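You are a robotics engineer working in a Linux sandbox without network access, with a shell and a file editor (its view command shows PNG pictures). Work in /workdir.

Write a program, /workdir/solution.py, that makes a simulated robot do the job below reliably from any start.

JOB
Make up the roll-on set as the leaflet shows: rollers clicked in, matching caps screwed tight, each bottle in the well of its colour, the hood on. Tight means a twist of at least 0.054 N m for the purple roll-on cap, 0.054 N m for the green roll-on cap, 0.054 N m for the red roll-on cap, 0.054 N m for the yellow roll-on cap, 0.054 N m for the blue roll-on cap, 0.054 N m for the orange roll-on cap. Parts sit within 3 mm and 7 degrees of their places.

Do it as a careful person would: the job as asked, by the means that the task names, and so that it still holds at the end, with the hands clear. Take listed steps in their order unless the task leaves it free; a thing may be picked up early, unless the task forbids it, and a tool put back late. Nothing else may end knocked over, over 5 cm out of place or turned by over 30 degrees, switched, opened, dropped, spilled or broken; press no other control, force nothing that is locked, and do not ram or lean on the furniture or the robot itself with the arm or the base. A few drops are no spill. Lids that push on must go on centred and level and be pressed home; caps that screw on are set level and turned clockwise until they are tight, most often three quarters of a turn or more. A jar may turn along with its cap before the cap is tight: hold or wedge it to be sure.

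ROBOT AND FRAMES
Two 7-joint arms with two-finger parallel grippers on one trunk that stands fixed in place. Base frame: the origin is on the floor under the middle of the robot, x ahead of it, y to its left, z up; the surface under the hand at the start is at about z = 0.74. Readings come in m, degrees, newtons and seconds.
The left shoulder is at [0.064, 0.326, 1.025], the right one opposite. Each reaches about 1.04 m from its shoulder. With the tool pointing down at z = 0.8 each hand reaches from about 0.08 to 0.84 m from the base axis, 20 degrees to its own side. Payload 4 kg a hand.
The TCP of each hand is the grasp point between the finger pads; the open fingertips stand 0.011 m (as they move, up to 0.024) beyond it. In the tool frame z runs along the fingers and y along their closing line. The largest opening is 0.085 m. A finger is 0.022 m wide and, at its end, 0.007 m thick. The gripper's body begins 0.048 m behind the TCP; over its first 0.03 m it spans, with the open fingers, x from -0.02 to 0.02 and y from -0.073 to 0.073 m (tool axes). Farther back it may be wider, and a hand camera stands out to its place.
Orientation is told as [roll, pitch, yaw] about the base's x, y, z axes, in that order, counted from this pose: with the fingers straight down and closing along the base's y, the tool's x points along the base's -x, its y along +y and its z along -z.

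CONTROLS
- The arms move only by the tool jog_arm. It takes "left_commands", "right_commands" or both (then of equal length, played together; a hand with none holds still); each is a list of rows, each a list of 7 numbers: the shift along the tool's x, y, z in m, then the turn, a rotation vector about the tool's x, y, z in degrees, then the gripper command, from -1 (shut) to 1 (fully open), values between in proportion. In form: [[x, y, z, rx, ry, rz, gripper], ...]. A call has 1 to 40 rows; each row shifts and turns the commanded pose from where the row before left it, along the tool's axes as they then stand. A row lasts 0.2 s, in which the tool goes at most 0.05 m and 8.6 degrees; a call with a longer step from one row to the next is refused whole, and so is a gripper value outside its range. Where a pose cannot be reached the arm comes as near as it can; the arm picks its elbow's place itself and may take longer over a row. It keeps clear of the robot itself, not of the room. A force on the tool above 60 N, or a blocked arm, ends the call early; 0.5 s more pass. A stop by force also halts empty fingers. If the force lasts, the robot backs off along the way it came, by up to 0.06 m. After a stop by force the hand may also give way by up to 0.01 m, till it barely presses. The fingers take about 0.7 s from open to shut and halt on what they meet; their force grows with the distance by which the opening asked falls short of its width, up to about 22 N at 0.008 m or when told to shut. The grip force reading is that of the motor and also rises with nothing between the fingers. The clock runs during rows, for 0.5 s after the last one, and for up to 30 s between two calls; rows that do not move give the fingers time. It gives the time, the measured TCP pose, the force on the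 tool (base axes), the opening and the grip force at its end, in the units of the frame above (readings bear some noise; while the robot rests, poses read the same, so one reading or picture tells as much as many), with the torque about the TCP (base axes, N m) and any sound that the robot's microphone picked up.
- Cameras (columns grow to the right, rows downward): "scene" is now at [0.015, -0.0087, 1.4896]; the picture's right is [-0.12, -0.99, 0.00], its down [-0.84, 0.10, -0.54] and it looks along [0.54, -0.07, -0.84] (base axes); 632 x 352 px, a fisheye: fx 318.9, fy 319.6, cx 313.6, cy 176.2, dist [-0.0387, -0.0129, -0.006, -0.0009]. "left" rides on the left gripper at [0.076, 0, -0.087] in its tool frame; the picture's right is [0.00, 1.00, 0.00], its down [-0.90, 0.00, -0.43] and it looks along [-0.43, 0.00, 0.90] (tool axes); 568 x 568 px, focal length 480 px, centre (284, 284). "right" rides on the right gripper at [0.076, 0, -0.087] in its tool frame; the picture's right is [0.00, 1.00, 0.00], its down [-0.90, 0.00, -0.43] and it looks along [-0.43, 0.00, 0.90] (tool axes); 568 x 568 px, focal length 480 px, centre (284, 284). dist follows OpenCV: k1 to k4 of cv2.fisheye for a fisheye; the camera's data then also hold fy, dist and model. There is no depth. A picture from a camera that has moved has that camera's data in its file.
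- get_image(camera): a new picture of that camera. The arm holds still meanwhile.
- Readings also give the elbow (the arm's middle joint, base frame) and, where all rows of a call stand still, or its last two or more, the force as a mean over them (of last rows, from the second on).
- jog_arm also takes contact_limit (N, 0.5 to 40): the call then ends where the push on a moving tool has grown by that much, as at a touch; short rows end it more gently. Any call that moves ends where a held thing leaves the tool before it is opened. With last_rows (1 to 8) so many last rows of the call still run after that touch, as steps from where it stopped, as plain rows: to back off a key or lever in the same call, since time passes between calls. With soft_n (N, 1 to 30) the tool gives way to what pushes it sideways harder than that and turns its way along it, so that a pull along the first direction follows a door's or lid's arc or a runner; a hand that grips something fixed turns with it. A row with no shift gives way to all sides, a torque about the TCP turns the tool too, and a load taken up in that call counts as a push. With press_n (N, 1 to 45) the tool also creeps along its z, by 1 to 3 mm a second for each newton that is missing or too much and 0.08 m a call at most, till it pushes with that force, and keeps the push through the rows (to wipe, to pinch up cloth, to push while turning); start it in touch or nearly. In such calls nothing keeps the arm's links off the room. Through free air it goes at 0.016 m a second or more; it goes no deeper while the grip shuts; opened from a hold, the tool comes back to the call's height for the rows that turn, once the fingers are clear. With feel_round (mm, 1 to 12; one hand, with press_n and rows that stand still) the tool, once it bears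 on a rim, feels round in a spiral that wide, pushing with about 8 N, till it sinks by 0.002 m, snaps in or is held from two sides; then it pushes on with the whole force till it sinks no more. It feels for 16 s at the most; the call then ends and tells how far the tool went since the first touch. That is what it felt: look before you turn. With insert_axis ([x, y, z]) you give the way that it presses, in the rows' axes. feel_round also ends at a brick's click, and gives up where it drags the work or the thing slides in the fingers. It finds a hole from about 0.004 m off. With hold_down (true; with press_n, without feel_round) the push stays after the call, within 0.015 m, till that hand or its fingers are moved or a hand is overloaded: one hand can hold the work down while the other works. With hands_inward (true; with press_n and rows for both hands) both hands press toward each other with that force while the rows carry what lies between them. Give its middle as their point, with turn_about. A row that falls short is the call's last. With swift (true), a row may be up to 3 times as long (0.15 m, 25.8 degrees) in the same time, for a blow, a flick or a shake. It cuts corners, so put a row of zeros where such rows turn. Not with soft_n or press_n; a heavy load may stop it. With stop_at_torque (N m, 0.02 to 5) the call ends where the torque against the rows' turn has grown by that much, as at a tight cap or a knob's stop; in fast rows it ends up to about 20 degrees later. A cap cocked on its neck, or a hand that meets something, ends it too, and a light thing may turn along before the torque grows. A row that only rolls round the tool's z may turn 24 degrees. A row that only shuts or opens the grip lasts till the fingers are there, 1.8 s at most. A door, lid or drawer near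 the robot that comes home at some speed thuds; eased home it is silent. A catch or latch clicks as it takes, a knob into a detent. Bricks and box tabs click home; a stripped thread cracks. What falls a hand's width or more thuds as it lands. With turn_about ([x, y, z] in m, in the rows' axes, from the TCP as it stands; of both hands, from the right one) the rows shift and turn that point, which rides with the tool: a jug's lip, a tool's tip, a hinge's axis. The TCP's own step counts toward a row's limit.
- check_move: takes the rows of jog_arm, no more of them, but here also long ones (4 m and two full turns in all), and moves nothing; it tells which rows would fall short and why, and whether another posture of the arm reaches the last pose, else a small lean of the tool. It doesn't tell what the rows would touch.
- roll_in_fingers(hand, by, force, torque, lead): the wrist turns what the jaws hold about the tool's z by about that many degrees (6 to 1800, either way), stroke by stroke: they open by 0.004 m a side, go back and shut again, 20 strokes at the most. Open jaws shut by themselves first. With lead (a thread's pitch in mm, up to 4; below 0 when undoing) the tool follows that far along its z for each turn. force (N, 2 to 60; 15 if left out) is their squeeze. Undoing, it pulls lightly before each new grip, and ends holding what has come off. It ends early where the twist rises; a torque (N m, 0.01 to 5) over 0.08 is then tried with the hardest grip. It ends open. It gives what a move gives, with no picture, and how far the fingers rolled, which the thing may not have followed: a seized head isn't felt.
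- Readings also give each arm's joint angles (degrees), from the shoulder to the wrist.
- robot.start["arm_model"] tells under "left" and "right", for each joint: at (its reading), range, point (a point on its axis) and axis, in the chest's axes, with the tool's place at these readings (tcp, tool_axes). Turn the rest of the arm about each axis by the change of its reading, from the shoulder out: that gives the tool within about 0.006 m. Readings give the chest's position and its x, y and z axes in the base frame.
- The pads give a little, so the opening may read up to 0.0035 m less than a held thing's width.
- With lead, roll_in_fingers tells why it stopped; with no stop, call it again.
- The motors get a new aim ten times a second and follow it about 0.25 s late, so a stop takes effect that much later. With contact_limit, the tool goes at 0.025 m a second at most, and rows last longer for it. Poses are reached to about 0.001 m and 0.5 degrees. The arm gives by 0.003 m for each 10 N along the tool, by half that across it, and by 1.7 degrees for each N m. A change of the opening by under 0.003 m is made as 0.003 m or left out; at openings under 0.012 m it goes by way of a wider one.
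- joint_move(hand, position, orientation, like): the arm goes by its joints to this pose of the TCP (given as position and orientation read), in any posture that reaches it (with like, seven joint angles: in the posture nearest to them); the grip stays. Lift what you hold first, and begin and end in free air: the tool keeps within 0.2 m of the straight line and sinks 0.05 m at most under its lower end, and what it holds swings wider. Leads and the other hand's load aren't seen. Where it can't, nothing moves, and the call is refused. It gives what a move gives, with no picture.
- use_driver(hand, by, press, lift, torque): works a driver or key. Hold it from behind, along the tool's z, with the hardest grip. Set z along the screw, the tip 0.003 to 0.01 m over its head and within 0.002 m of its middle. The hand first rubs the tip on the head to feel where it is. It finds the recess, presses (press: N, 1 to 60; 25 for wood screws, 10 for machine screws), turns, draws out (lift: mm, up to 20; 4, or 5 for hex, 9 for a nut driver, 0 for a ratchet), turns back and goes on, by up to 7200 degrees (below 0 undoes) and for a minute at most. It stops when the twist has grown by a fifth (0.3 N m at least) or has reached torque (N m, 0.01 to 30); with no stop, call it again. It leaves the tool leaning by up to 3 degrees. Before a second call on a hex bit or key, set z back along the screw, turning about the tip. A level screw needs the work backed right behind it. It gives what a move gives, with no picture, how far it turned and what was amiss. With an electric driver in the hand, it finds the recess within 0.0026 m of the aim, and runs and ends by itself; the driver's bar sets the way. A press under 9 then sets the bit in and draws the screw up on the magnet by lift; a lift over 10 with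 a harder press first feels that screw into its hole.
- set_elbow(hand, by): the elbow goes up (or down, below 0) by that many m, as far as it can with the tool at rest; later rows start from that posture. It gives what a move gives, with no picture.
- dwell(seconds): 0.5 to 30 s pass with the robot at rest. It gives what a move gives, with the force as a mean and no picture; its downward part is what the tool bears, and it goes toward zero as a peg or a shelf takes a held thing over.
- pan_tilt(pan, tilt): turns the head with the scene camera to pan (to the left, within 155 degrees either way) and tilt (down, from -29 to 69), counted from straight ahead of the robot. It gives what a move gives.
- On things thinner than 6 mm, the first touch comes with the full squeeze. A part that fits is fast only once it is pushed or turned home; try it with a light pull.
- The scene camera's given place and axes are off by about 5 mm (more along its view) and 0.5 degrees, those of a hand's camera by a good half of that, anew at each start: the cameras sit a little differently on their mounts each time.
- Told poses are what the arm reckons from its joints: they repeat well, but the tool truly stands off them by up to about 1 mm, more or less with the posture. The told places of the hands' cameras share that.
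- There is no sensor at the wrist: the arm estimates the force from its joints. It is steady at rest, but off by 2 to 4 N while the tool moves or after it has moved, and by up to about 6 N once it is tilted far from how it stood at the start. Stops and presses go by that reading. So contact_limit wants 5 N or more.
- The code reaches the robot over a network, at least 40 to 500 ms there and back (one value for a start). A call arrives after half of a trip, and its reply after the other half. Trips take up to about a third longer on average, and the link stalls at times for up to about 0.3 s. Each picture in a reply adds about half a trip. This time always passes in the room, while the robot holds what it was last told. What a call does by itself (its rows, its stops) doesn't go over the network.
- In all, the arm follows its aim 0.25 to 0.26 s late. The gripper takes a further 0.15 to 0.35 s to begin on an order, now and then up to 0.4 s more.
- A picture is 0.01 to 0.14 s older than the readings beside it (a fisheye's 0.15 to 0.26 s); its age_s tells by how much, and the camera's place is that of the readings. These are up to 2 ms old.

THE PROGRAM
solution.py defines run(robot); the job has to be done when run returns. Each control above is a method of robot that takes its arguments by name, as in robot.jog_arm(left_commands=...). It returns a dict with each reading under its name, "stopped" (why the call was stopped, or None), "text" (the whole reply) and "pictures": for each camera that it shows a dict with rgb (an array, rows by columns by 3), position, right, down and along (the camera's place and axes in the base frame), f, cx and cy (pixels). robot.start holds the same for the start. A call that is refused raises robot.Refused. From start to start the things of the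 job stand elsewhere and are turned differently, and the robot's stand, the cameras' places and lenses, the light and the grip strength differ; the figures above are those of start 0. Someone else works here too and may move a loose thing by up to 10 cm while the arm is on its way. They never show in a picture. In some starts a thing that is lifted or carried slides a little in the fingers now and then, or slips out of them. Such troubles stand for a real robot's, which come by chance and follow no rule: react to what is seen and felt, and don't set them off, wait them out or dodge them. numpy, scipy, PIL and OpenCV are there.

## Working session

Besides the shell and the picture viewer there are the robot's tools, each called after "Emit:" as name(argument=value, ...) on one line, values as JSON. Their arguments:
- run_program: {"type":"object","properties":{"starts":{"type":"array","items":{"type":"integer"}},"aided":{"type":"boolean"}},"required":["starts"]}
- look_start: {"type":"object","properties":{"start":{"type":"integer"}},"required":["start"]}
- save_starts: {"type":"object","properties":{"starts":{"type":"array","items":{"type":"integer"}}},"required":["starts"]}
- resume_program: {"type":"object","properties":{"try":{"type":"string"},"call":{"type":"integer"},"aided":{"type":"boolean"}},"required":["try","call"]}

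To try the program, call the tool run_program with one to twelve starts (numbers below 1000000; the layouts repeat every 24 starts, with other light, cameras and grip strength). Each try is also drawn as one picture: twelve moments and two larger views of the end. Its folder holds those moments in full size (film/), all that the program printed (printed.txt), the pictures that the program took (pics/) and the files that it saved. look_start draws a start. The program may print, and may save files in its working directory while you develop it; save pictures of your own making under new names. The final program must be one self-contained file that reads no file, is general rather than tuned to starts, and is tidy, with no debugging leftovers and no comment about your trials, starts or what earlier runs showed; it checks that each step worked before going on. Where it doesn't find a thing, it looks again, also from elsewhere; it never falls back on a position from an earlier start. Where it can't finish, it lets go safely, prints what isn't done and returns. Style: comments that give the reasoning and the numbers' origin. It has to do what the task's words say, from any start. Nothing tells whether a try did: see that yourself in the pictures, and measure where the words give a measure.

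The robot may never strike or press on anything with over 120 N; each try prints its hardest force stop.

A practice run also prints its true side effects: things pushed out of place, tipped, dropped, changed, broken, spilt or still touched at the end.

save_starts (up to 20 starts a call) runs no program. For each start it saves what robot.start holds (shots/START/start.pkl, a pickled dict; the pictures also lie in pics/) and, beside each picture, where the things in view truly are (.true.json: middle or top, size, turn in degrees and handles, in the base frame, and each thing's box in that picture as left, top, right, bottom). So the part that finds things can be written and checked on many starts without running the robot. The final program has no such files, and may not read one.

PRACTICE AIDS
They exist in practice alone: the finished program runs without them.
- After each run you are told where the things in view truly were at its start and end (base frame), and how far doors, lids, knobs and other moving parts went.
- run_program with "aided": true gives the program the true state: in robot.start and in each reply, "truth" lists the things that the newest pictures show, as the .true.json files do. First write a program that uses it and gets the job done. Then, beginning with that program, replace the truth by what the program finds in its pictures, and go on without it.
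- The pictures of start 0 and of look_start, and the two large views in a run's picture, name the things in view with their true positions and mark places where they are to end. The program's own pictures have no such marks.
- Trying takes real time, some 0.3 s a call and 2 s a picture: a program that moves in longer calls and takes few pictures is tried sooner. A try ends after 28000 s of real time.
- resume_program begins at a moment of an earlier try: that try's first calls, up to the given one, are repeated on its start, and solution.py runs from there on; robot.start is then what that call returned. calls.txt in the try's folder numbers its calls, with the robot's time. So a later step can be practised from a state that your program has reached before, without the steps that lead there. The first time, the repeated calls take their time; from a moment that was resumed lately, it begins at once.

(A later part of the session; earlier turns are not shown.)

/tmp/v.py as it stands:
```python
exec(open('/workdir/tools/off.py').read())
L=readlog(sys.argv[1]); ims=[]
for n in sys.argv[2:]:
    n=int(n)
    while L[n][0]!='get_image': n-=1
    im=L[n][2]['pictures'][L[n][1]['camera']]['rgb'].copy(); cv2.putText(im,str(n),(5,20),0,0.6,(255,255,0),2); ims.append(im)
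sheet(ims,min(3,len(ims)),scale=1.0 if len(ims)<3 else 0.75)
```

Emit:
run_program(starts=[2,5,10], aided=true)

```text
start 2: the program ran to its end; ended at 1213 s after 640 calls; force stops 0; side effects: ro cap purple is still touched; picture: runs/019_start2/film.png
truly, at the start (base frame, m): dark wooden plinth middle [0.675, -0.04, 0.747], turned -90.0 degrees; bamboo well block middle [0.605, 0.019, 0.755], turned -91.0 degrees; purple lavender roll-on bottle middle [0.711, 0.113, 0.771], turned -72.0 degrees; green tea tree roll-on bottle middle [0.653, 0.236, 0.771], turned 44.0 degrees; red rosehip roll-on bottle middle [0.577, 0.257, 0.771], turned 70.0 degrees; yellow chamomile roll-on bottle middle [0.673, 0.309, 0.771], turned -148.0 degrees; blue juniper roll-on bottle middle [0.582, 0.367, 0.771], turned 161.0 degrees; orange neroli roll-on bottle middle [0.61, 0.19, 0.771], turned -41.0 degrees; clear display hood middle [0.765, -0.054, 0.794], turned -100.0 degrees; white roller insert middle [0.699, -0.39, 0.746], turned 61.0 degrees; white roller insert middle [0.789, -0.25, 0.746], turned -86.0 degrees; white roller insert middle [0.508, -0.098, 0.746], turned -56.0 degrees; white roller insert middle [0.541, -0.266, 0.746], turned 107.0 degrees; white roller insert middle [0.593, -0.134, 0.746], turned -42.0 degrees; white roller insert middle [0.531, -0.152, 0.746], turned 170.0 degrees; purple roll-on cap middle [0.583, -0.332, 0.75], turned 18.0 degrees
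truly, at the end (base frame, m): dark wooden plinth middle [0.676, -0.04, 0.747], turned -90.0 degrees; bamboo well block middle [0.676, -0.04, 0.762], turned -90.0 degrees; purple lavender roll-on bottle middle [0.676, 0.048, 0.788], turned 16.0 degrees; green tea tree roll-on bottle middle [0.676, 0.013, 0.788], turned 121.0 degrees; red rosehip roll-on bottle middle [0.676, -0.022, 0.788], turned 160.0 degrees; yellow chamomile roll-on bottle middle [0.676, -0.057, 0.788], turned 152.0 degrees; blue juniper roll-on bottle middle [0.675, -0.092, 0.788], turned 101.0 degrees; orange neroli roll-on bottle middle [0.676, -0.127, 0.788], turned -139.0 degrees; clear display hood middle [0.765, -0.054, 0.794], turned -100.0 degrees; white roller insert middle [0.676, 0.048, 0.821], turned -166.0 degrees; white roller insert middle [0.676, 0.013, 0.821], turned 179.0 degrees; white roller insert middle [0.675, -0.092, 0.821], turned 179.0 degrees; white roller insert middle [0.676, -0.057, 0.821], turned -179.0 degrees; white roller insert middle [0.676, -0.022, 0.821], turned -165.0 degrees; purple roll-on cap middle [0.601, 0.013, 0.869], turned -179.0 degrees; green roll-on cap middle [0.438, 0.294, 0.75], turned 125.0 degrees
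 "solution.py", line 1606, in g
    r = f(self, *a, **k)
  File "solution.py", line 1405, in align_set
    raise Trouble("the set is not where it was")
<run_path>.Trouble: the set is not where it was

calls 640 t 1212.6

start 5: the program ran to its end; ended at 242 s after 104 calls; force stops 0; side effects: none; picture: runs/019_start5/film.png
truly, at the start (base frame, m): dark wooden plinth middle [0.629, 0.002, 0.747], turned -90.0 degrees; bamboo well block middle [0.426, 0.034, 0.755], turned 175.0 degrees; purple lavender roll-on bottle middle [0.57, 0.381, 0.771], turned 156.0 degrees; green tea tree roll-on bottle middle [0.497, 0.285, 0.771], turned 10.0 degrees; red rosehip roll-on bottle middle [0.6, 0.157, 0.771], turned 57.0 degrees; yellow chamomile roll-on bottle middle [0.65, 0.215, 0.771], turned -163.0 degrees; blue juniper roll-on bottle middle [0.412, 0.206, 0.771], turned 173.0 degrees; orange neroli roll-on bottle middle [0.622, 0.279, 0.771], turned 101.0 degrees; clear display hood middle [0.736, -0.02, 0.794], turned -81.0 degrees; white roller insert middle [0.685, -0.305, 0.746], turned 99.0 degrees; white roller insert middle [0.451, -0.134, 0.746], turned 149.0 degrees; white roller insert middle [0.543, -0.037, 0.746], turned -112.0 degrees; white roller insert middle [0.655, -0.342, 0.746], turned 54.0 degrees; white roller insert middle [0.697, -0.196, 0.746], turned 27.0 degrees; purple roll-on cap middle [0.535, -0.099, 0.75], turned -96.0 degrees; green roll-on cap middle [0.611, 0.405, 0.75], turned 89.0 degrees
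truly, at the end (base frame, m): dark wooden plinth middle [0.629, 0.002, 0.747], turned -90.0 degrees; bamboo well block middle [0.426, 0.034, 0.755], turned 175.0 degrees; purple lavender roll-on bottle middle [0.57, 0.381, 0.771], turned 156.0 degrees; green tea tree roll-on bottle middle [0.497, 0.285, 0.771], turned 10.0 degrees; red rosehip roll-on bottle middle [0.6, 0.157, 0.771], turned 57.0 degrees; yellow chamomile roll-on bottle middle [0.65, 0.215, 0.771], turned -163.0 degrees; blue juniper roll-on bottle middle [0.412, 0.206, 0.771], turned 173.0 degrees; orange neroli roll-on bottle middle [0.622, 0.279, 0.771], turned 101.0 degrees; clear display hood middle [0.736, -0.02, 0.794], turned -81.0 degrees; purple roll-on cap middle [0.535, -0.099, 0.75], turned -96.0 degrees; yellow roll-on cap middle [0.485, -0.26, 0.75], turned -74.0 degrees; blue roll-on cap middle [0.542, -0.18, 0.75], turned -111.0 degrees; roller holder middle [0.625, -0.215, 0.747], turned -90.0 degrees; black spray button middle [0.522, -0.52, 0.746], turned -90.0 degrees; white neck ring middle [0.545, -0.395, 0.756], turned -90.0 degrees; tall gold cap middle [0.545, -0.58, 0.757], turned -90.0 degrees
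^^^^^^^^^^^^^^^^^^^^^^^^^^^^^^^^^^^^^^^^^^^^
  File "solution.py", line 750, in read_block
    raise Trouble("the block's labels cannot be read")
<run_path>.Trouble: the block's labels cannot be read

calls 104 t 241.6

start 10: the program ran to its end; ended at 235 s after 103 calls; force stops 0; side effects: none; picture: runs/019_start10/film.png
truly, at the start (base frame, m): dark wooden plinth middle [0.625, -0.09, 0.747], turned -90.0 degrees; bamboo well block middle [0.525, -0.09, 0.755], turned -90.0 degrees; purple lavender roll-on bottle middle [0.764, 0.15, 0.771], turned 81.0 degrees; green tea tree roll-on bottle middle [0.387, 0.221, 0.771], turned -139.0 degrees; red rosehip roll-on bottle middle [0.599, 0.201, 0.771], turned 25.0 degrees; yellow chamomile roll-on bottle middle [0.379, 0.012, 0.771], turned -26.0 degrees; blue juniper roll-on bottle middle [0.684, -0.072, 0.771], turned -7.0 degrees; orange neroli roll-on bottle middle [0.454, -0.029, 0.771], turned 35.0 degrees; clear display hood middle [0.735, -0.09, 0.794], turned -90.0 degrees; white roller insert middle [0.571, -0.111, 0.746], turned 95.0 degrees; white roller insert middle [0.706, -0.262, 0.746], turned 65.0 degrees; white roller insert middle [0.403, -0.104, 0.746], turned -5.0 degrees; white roller insert middle [0.58, -0.243, 0.746], turned -141.0 degrees; white roller insert middle [0.669, -0.444, 0.746], turned 61.0 degrees; purple roll-on cap middle [0.447, -0.107, 0.75], turned -22.0 degrees; green roll-on cap middle [0.473, 0.026, 0.75], turned -89.0 degrees
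truly, at the end (base frame, m): dark wooden plinth middle [0.625, -0.09, 0.747], turned -90.0 degrees; bamboo well block middle [0.525, -0.09, 0.755], turned -90.0 degrees; purple lavender roll-on bottle middle [0.764, 0.15, 0.771], turned 81.0 degrees; green tea tree roll-on bottle middle [0.387, 0.221, 0.771], turned -139.0 degrees; red rosehip roll-on bottle middle [0.599, 0.201, 0.771], turned 25.0 degrees; yellow chamomile roll-on bottle middle [0.379, 0.012, 0.771], turned -26.0 degrees; blue juniper roll-on bottle middle [0.684, -0.072, 0.771], turned -7.0 degrees; orange neroli roll-on bottle middle [0.454, -0.029, 0.771], turned 35.0 degrees; clear display hood middle [0.735, -0.09, 0.794], turned -90.0 degrees; white roller insert middle [0.571, -0.111, 0.746], turned 95.0 degrees; white roller insert middle [0.531, -0.444, 0.746], turned 175.0 degrees; purple roll-on cap middle [0.447, -0.107, 0.75], turned -22.0 degrees; green roll-on cap middle [0.473, 0.026, 0.75], turned -89.0 degrees; red roll-on cap middle [0.713, 0.282, 0.75], turned -55.0 degrees; yellow roll-on cap middle [0.536, -0.241, 0.75], turned 83.0 degrees; blue roll-on cap middle [0.366, -0.183, 0.75], turned 106.0 degrees
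^^^^^^^^^^^^^^^^^^^^^^^^^^^^^^^^^^^^^^^^^^^^
  File "solution.py", line 750, in read_block
    raise Trouble("the block's labels cannot be read")
<run_path>.Trouble: the block's labels cannot be read

calls 103 t 234.6
```

```bash
cd /workdir; grep -v stock runs/019_start2/notes.txt | cut -c1-170 | sed 's/stopped in row \([0-9]*\) (\(.\)[a-z]* hand): the force on the tool changed by as much as was asked; the/touch r\1/' | head -90
```

```text
survey   (call 0, t=0, real 0, cpu 0)
fit block None  (call 102, t=256, real 245, cpu 77)
  align [110] moved [-0.5  0.1] yaw 0.04 contrast 0.29 err [-0.  -0.5  0. ] yaw 0.0 tilt 0
  plan block (0.605,0.019) right (180, -10, 0) cost 1.7
  locate [116] block contrast 0.66 err [-0.5  0.1 -0.6] yaw -0.4 tilt 0
  inhand [124] w=0.0381 c0 0.54 c 0.55 shift [ 0.1  0.  -0.5] spin 0.0 | err [-0.3  0.1 -0.6] yaw -0.2 tilt 0
  inhand [126] w=0.0381 c0 0.54 c 0.55 shift [ 0.1  0.  -0.5] spin 0.0 | err [-0.3 -0.1 -0.8] yaw -0.2 tilt 0
  inhand [134] w=0.0381 c0 0.53 c 0.54 shift [ 0.1  0.  -0.5] spin 0.0 | err [ 0.1 -0.2 -0.3] yaw 0.2 tilt 0
  lowered [138] [-0.1  0.2 -0.7]
fit bottle purple  (call 140, t=352, real 302, cpu 78)
  plan purple bottle (0.711,0.113) left (0, 0, 0) cost 0.0
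  locate [151] purple bottle contrast 0.60 err [ 0.2  0.3 -0.1] tilt 0
  inhand [159] w=0.0201 c0 0.12 c 0.45 shift [ 0.7  0.  -1. ] spin -3.5 | err [ 0.2 -0.5 -0.1] tilt 0
  inhand [161] w=0.0201 c0 0.29 c 0.82 shift [-1.6 -0.   3. ] spin 1.1 | err [ 0.3 -0.3 -0.2] tilt 0
  align [167] moved [ 0.3 -0.4] yaw 0.00 contrast 0.59 err [ 0.3 -0.9  0. ] yaw 0.0 tilt 0
  inhand [169] w=0.0201 c0 0.09 c 0.65 shift [ 1.8 -0.   2.7] spin 9.7 | err [ 0.2 -0.4 -0.2] tilt 0
  lowered [173] [-0.7 -0.1 -0.1]
fit bottle green  (call 175, t=414, real 344, cpu 80)
  plan green bottle (0.653,0.235) left (0, 0, 0) cost 0.0
  locate [182] green bottle contrast 0.59 err [ 0.2 -0.3 -0.5] tilt 0
  inhand [190] w=0.0201 c0 0.39 c 0.41 shift [-0.7 -0.   2.4] spin 3.6 | err [ 0.2 -0.1 -0.5] tilt 0
  inhand [192] w=0.0201 c0 0.47 c 0.81 shift [-0.1 -0.   0.9] spin 0.1 | err [0.  0.1 0.1] tilt 0
  align [198] moved [ 0.  -0.1] yaw 0.00 contrast 0.62 err [ 0.3 -1.   0. ] yaw 0.0 tilt 0
  inhand [200] w=0.0196 c0 0.26 c 0.55 shift [-0.3 -0.   4.6] spin 11.1 | err [ 0.7  0.1 -0.8] tilt 0
     [204 jog_arm] touch r15   z=0.8089 F=[0.4, 1.8, 3.7] 
  lowered [204] [ 0.4 -0.1 -0.6]
fit bottle red  (call 206, t=466, real 387, cpu 82)
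  plan red bottle (0.577,0.257) left (0, 0, 0) cost 0.3
  locate [213] red bottle contrast 0.56 err [ 0.2 -0.1 -1.6] tilt 0
  inhand [221] w=0.0201 c0 0.53 c 0.54 shift [-2.6 -0.   3.4] spin 2.9 | err [ 0.2 -0.3 -1.6] tilt 0
  inhand [223] w=0.0201 c0 0.77 c 0.77 shift [ 0.5  0.  -0.3] spin -0.3 | err [ 0.4 -0.1 -1.6] tilt 0
  align [229] moved [-0.1  0. ] yaw 0.00 contrast 0.62 err [ 0.2 -1.   0. ] yaw 0.0 tilt 0
  inhand [231] w=0.0201 c0 0.39 c 0.65 shift [ 0.3 -0.   3.8] spin 12.2 | err [ 0.3 -1.  -1.6] tilt 0
  lowered [235] [-0.4 -0.1 -1.2]
fit bottle yellow  (call 237, t=518, real 427, cpu 84)
  plan yellow bottle (0.674,0.309) left (0, 10, 0) cost 0.6
  locate [244] yellow bottle contrast 0.64 err [ 0.7 -0.5 -0.1] tilt 0
  inhand [252] w=0.0196 c0 0.20 c 0.50 shift [ 2.6  0.  -2.5] spin -2.1 | err [ 0.9  0.  -0.1] tilt 0
  inhand [254] w=0.0196 c0 0.28 c 0.80 shift [ 2.3  0.  -2.1] spin -2.0 | err [ 0.3 -0.1  0.1] tilt 0
  align [260] moved [0.1 0.4] yaw 0.00 contrast 0.56 err [ 0.3 -0.5 -0. ] yaw 0.0 tilt 0
  inhand [262] w=0.0196 c0 0.04 c 0.52 shift [ 1.1 -0.   2.9] spin 5.7 | err [ 0.7 -0.9  0.3] tilt 0
     [266 jog_arm] touch r13   z=0.8101 F=[0.6, 1.2, 3.9] 
  lowered [266] [ 0.3 -0.1  0.2]
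fit bottle blue  (call 268, t=566, real 469, cpu 86)
  plan blue bottle (0.582,0.368) left (0, 10, 0) cost 0.6
  locate [275] blue bottle contrast 0.72 err [ 0.1  0.5 -0.7] tilt 0
  inhand [283] w=0.0201 c0 0.36 c 0.39 shift [-1.5 -0.   2.5] spin 1.0 | err [ 0.1  0.  -0.7] tilt 0
  inhand [285] w=0.0201 c0 0.65 c 0.75 shift [-1.7 -0.   2.6] spin 0.9 | err [ 0.6  0.  -0.6] tilt 0
  align [291] moved [-0.3  0.2] yaw 0.00 contrast 0.49 err [ 0.  -0.3 -0. ] yaw 0.0 tilt 0
  inhand [293] w=0.0201 c0 0.10 c 0.66 shift [-0.1 -0.   4.1] spin 6.9 | err [ 0.2 -0.8 -0.4] tilt 0
  lowered [297] [ 0.3  0.1 -0.4]
fit bottle orange  (call 299, t=614, real 510, cpu 88)
  plan orange bottle (0.610,0.190) right (45, 10, 0) cost 0.6
  locate [310] orange bottle contrast 0.67 err [-0.2  0.5 -0. ] tilt 0
  inhand [318] w=0.0201 c0 0.45 c 0.46 shift [-3.  -0.   3.8] spin 1.3 | err [-0.2 -0.5 -0. ] tilt 0
  inhand [320] w=0.0201 c0 0.80 c 0.81 shift [-2.9 -0.   3.9] spin 1.4 | err [0.2 0.2 0.2] tilt 0
  align [326] moved [-0.6 -0.4] yaw 0.00 contrast 0.49 err [-0.6 -0.7 -0. ] yaw 0.0 tilt 0
  inhand [328] w=0.0196 c0 0.13 c 0.47 shift [ 1.4 -0.   2.1] spin 6.8 | err [ 0.5 -0.9  0.1] tilt 0
     [332 jog_arm] touch r15  z=0.8103 F=[0.8, -0.3, 2.8] 
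  lowered [332] [-0.3 -0.2 -0. ]
fit roller purple  (call 334, t=678, real 558, cpu 91)
  plan roller (0.699,-0.391) right (0, -12, 0) cost 0.2
  locate [341] roller contrast 0.58 err [-0.1 -0.1  0. ] h 90 tilt 90
  inhand [349] w=0.0124 c0 0.12 c 0.12 shift [-0.8  0.  -0.2] spin 10.0 | err [-1.   0.2 -1. ] h 91 tilt 90
  inhand [351] w=0.0124 c0 0.12 c 0.13 shift [-0.8  0.  -0.1] spin 9.9 | err [-1.1  0.3 -0.2] h 91 tilt 90
  align [359] moved [ 0.1 -0.2] yaw 0.00 contrast 0.70 err [ 0.5 -0.4  0. ] tilt 0
  inhand [361] w=0.0124 c0 0.25 c 0.29 shift [ 0.5  0.  -1.3] spin 9.8 | err [ 0.3 -0.3  0.4] tilt 1
     [365 jog_arm] touch r8   z=0.8339 F=[-0.9, -1.3, 3.1] 
  lowered [365] [1.1 0.4 1.4]
press purple  (call 367, t=743, real 610, cpu 92)
     [375 jog_arm] touch r21 ['heard: snap'] z=0.8416 F=[-3.3, -0.8, 3.7] 
fit roller green  (call 377, t=760, real 623, cpu 93)
  plan roller (0.508,-0.099) left (0, -12, 0) cost 0.2
  locate [388] roller contrast 0.47 err [ 0.1 -0.7  0.2] h 156 tilt 90
  inhand [396] w=0.0128 c0 0.10 c 0.13 shift [ 3.2  0.  -3.5] spin 4.9 | err [ 0.7 -0.6 -0.8] h 90 tilt 90
  inhand [398] w=0.0128 c0 0.10 c 0.13 shift [ 3.2  0.  -3.5] spin 5.0 | err [ 0.9 -0.4 -0.4] h 89 tilt 90
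  align [406] moved [2.4 0.5] yaw 0.00 contrast 0.67 err [1.9 0.1 0. ] tilt 0
  inhand [408] w=0.0128 c0 0.17 c 0.26 shift [-2.3 -0.   3.3] spin 6.0 | err [ 1.9 -0.3  0.5] tilt 1
     [412 jog_arm] touch r9 c  z=0.8350 F=[2.0, -4.0, 4.9] 
  lowered [412] [ 0.6 -0.1  2.3]
press green  (call 414, t=830, real 680, cpu 95)
     [422 jog_arm] touch r20  ['heard: snap'] z=0.8426 F=[3.1, -4.1, 4.7] 
fit roller red  (call 424, t=847, real 696, cpu 95)
  plan roller (0.531,-0.152) right (0, -12, 0) cost 0.2
  locate [435] roller contrast 0.55 err [-0.6 -0.2  0.9] h 90 tilt 90
  inhand [443] w=0.0124 c0 0.10 c 0.13 shift [ 0.  0. -0.] spin 6.7 | err [-0.5 -0.2 -0.1] h 90 tilt 90
  inhand [445] w=0.0124 c0 0.10 c 0.13 shift [ 3.8  0.  -4.1] spin 3.8 | err [-0.4 -0.1 -0. ] h 90 tilt 90
  align [455] moved [-1.6 -0.3] yaw 0.00 contrast 0.67 err [ 0.3 -0.2  0. ] tilt 0
  inhand [457] w=0.0124 c0 0.33 c 0.36 shift [-1.4 -0.   2. ] spin 4.0 | err [-0.6 -0.9  0.1] tilt 0
     [461 jog_arm] touch r8   z=0.8344 F=[-1.5, -2.0, 2.2] 
```

```bash
cd /workdir; cat > tools/n.sh <<'E'
#!/bin/bash
# n.sh RUN [grep -v pattern]
grep -v "stock${2:+\|$2}" /workdir/runs/$1/notes.txt | sed 's/stopped in row \([0-9]*\) (\(.\)[a-z]* hand): the force on the tool changed by as much as was asked; the[ a-z]*/touch r\1 /; s/  */ /g; s/\[ /[/g' | cut -c1-150
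E
chmod +x tools/n.sh; tools/n.sh 019_start2 | sed -n '91,135p'; python /tmp/v.py 019_start2 349 359 361 631 637 639
```

```text
 lowered [461] [0.1 0.6 1.4]
press red (call 463, t=916, real 755, cpu 97)
 [471 jog_arm] touch r20 ['heard: snap'] z=0.8416 F=[-2.7, 0.1, 2.8] 
fit roller yellow (call 473, t=933, real 772, cpu 97)
 plan roller (0.593,-0.135) right (0, -12, 0) cost 0.2
 locate [482] roller contrast 0.53 err [-0.7 0.1 1.3] h 180 tilt 90
 inhand [490] w=0.0128 c0 0.08 c 0.13 shift [-1.3 -0. 1.3] spin 9.4 | err [-0.4 0.5 0.4] h -122 tilt 90
 inhand [492] w=0.0128 c0 0.09 c 0.13 shift [4. 0. -4.1] spin 3.2 | err [-0.5 1. 1.5] h -120 tilt 90
 align [500] moved [0.7 0.5] yaw 0.00 contrast 0.76 err [0. -0.8 0. ] tilt 0
 inhand [502] w=0.0124 c0 0.16 c 0.16 shift [0.8 0. -1.4] spin -0.1 | err [-0.8 -0.7 0.6] tilt 1
 [506 jog_arm] touch r9 =0.8347 F=[-2.2, -1.8, 3.1] 
 lowered [506] [0.2 0.3 1.8]
press yellow (call 508, t=992, real 825, cpu 99)
 [516 jog_arm] touch r19 ['heard: snap'] z=0.8414 F=[-2.6, -1.5, 3.0] 
fit roller blue (call 518, t=1008, real 841, cpu 100)
 plan roller (0.541,-0.266) right (0, -12, 0) cost 0.1
 locate [527] roller contrast 0.53 err [-0.1 0.1 -0.5] h -180 tilt 90
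 inhand [535] w=0.0128 c0 0.13 c 0.14 shift [-3.3 -0. 2.6] spin 7.3 | err [-0.4 0.1 -0.5] h -94 tilt 90
 inhand [537] w=0.0128 c0 0.14 c 0.14 shift [-3.3 -0. 2.6] spin 7.6 | err [-0.2 0.4 -0.6] h -93 tilt 90
 align [545] moved [-0.1 0.5] yaw 0.00 contrast 0.76 err [-0.1 -0.2 0. ] tilt 0
 inhand [547] w=0.0128 c0 0.12 c 0.17 shift [4.3 -0. 4.2] spin 9.2 | err [1.6 -0.3 -0.4] tilt 0
 [551 jog_arm] touch r9 =0.8341 F=[-1.6, -1.4, 3.4] 
 lowered [551] [1.2 0.1 1.2]
press blue (call 553, t=1066, real 894, cpu 102)
 [561 jog_arm] touch r20 ['heard: snap'] z=0.8417 F=[-1.6, -1.1, 3.4] 
fit roller orange (call 563, t=1083, real 906, cpu 102)
 plan roller (0.789,-0.251) right (0, -12, 0) cost 4.7
 locate [571] roller contrast 0.53 err [-1.1 -0.6 1. ] h -90 tilt 90
 inhand [579] w=0.0124 c0 0.10 c 0.12 shift [-0.1 -0. 0.6] spin 0.7 | err [-1. -0.6 -0. ] h -90 tilt 90
 inhand [581] w=0.0124 c0 0.11 c 0.12 shift [-0.1 -0. 1.3] spin -7.0 | err [-0.9 -0.4 1. ] h -90 tilt 90
 align [591] moved [-0.4 -0. ] yaw 0.00 contrast 0.80 err [0.5 -0.3 0. ] tilt 0
 inhand [593] w=0.0124 c0 0.20 c 0.20 shift [-2.2 -0. 2.8] spin 3.0 | err [-0.7 -0.4 0.5] tilt 0
 [597 jog_arm] touch r8 =0.8348 F=[-2.0, -0.9, 3.7] 
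 lowered [597] [1.3 0.3 2.1]
press orange (call 599, t=1144, real 949, cpu 103)
 [607 jog_arm] touch r18 ['heard: snap'] z=0.8416 F=[-2.9, -1.6, 3.6] 
fit cap purple (call 609, t=1161, real 961, cpu 104)
 plan purple cap (0.583,-0.332) right (0, -12, 0) cost 0.2
 locate [616] purple cap contrast 0.50 err [0. 0.1 -0.1] h 0 tilt 90
 locate [622] purple cap contrast 0.51 err [-0.3 -0. -0.8] h -0 tilt 90
 inhand [630] w=0.0201 c0 0.16 c 0.33 shift [-0.2 0. -0.3] spin -5.0 | err [-0.3 0.3 -0.9] h 90 tilt 90
 inhand [632] w=0.0201 c0 0.16 c 0.24 shift [-0.8 -0. 0.5] spin -6.2 | err [-0.3 0.4 -1. ] h 90 tilt 90
 !! [640] the set is not where it was
Traceback (most recent call last):
 File "solution.py", line 1632, in run
```

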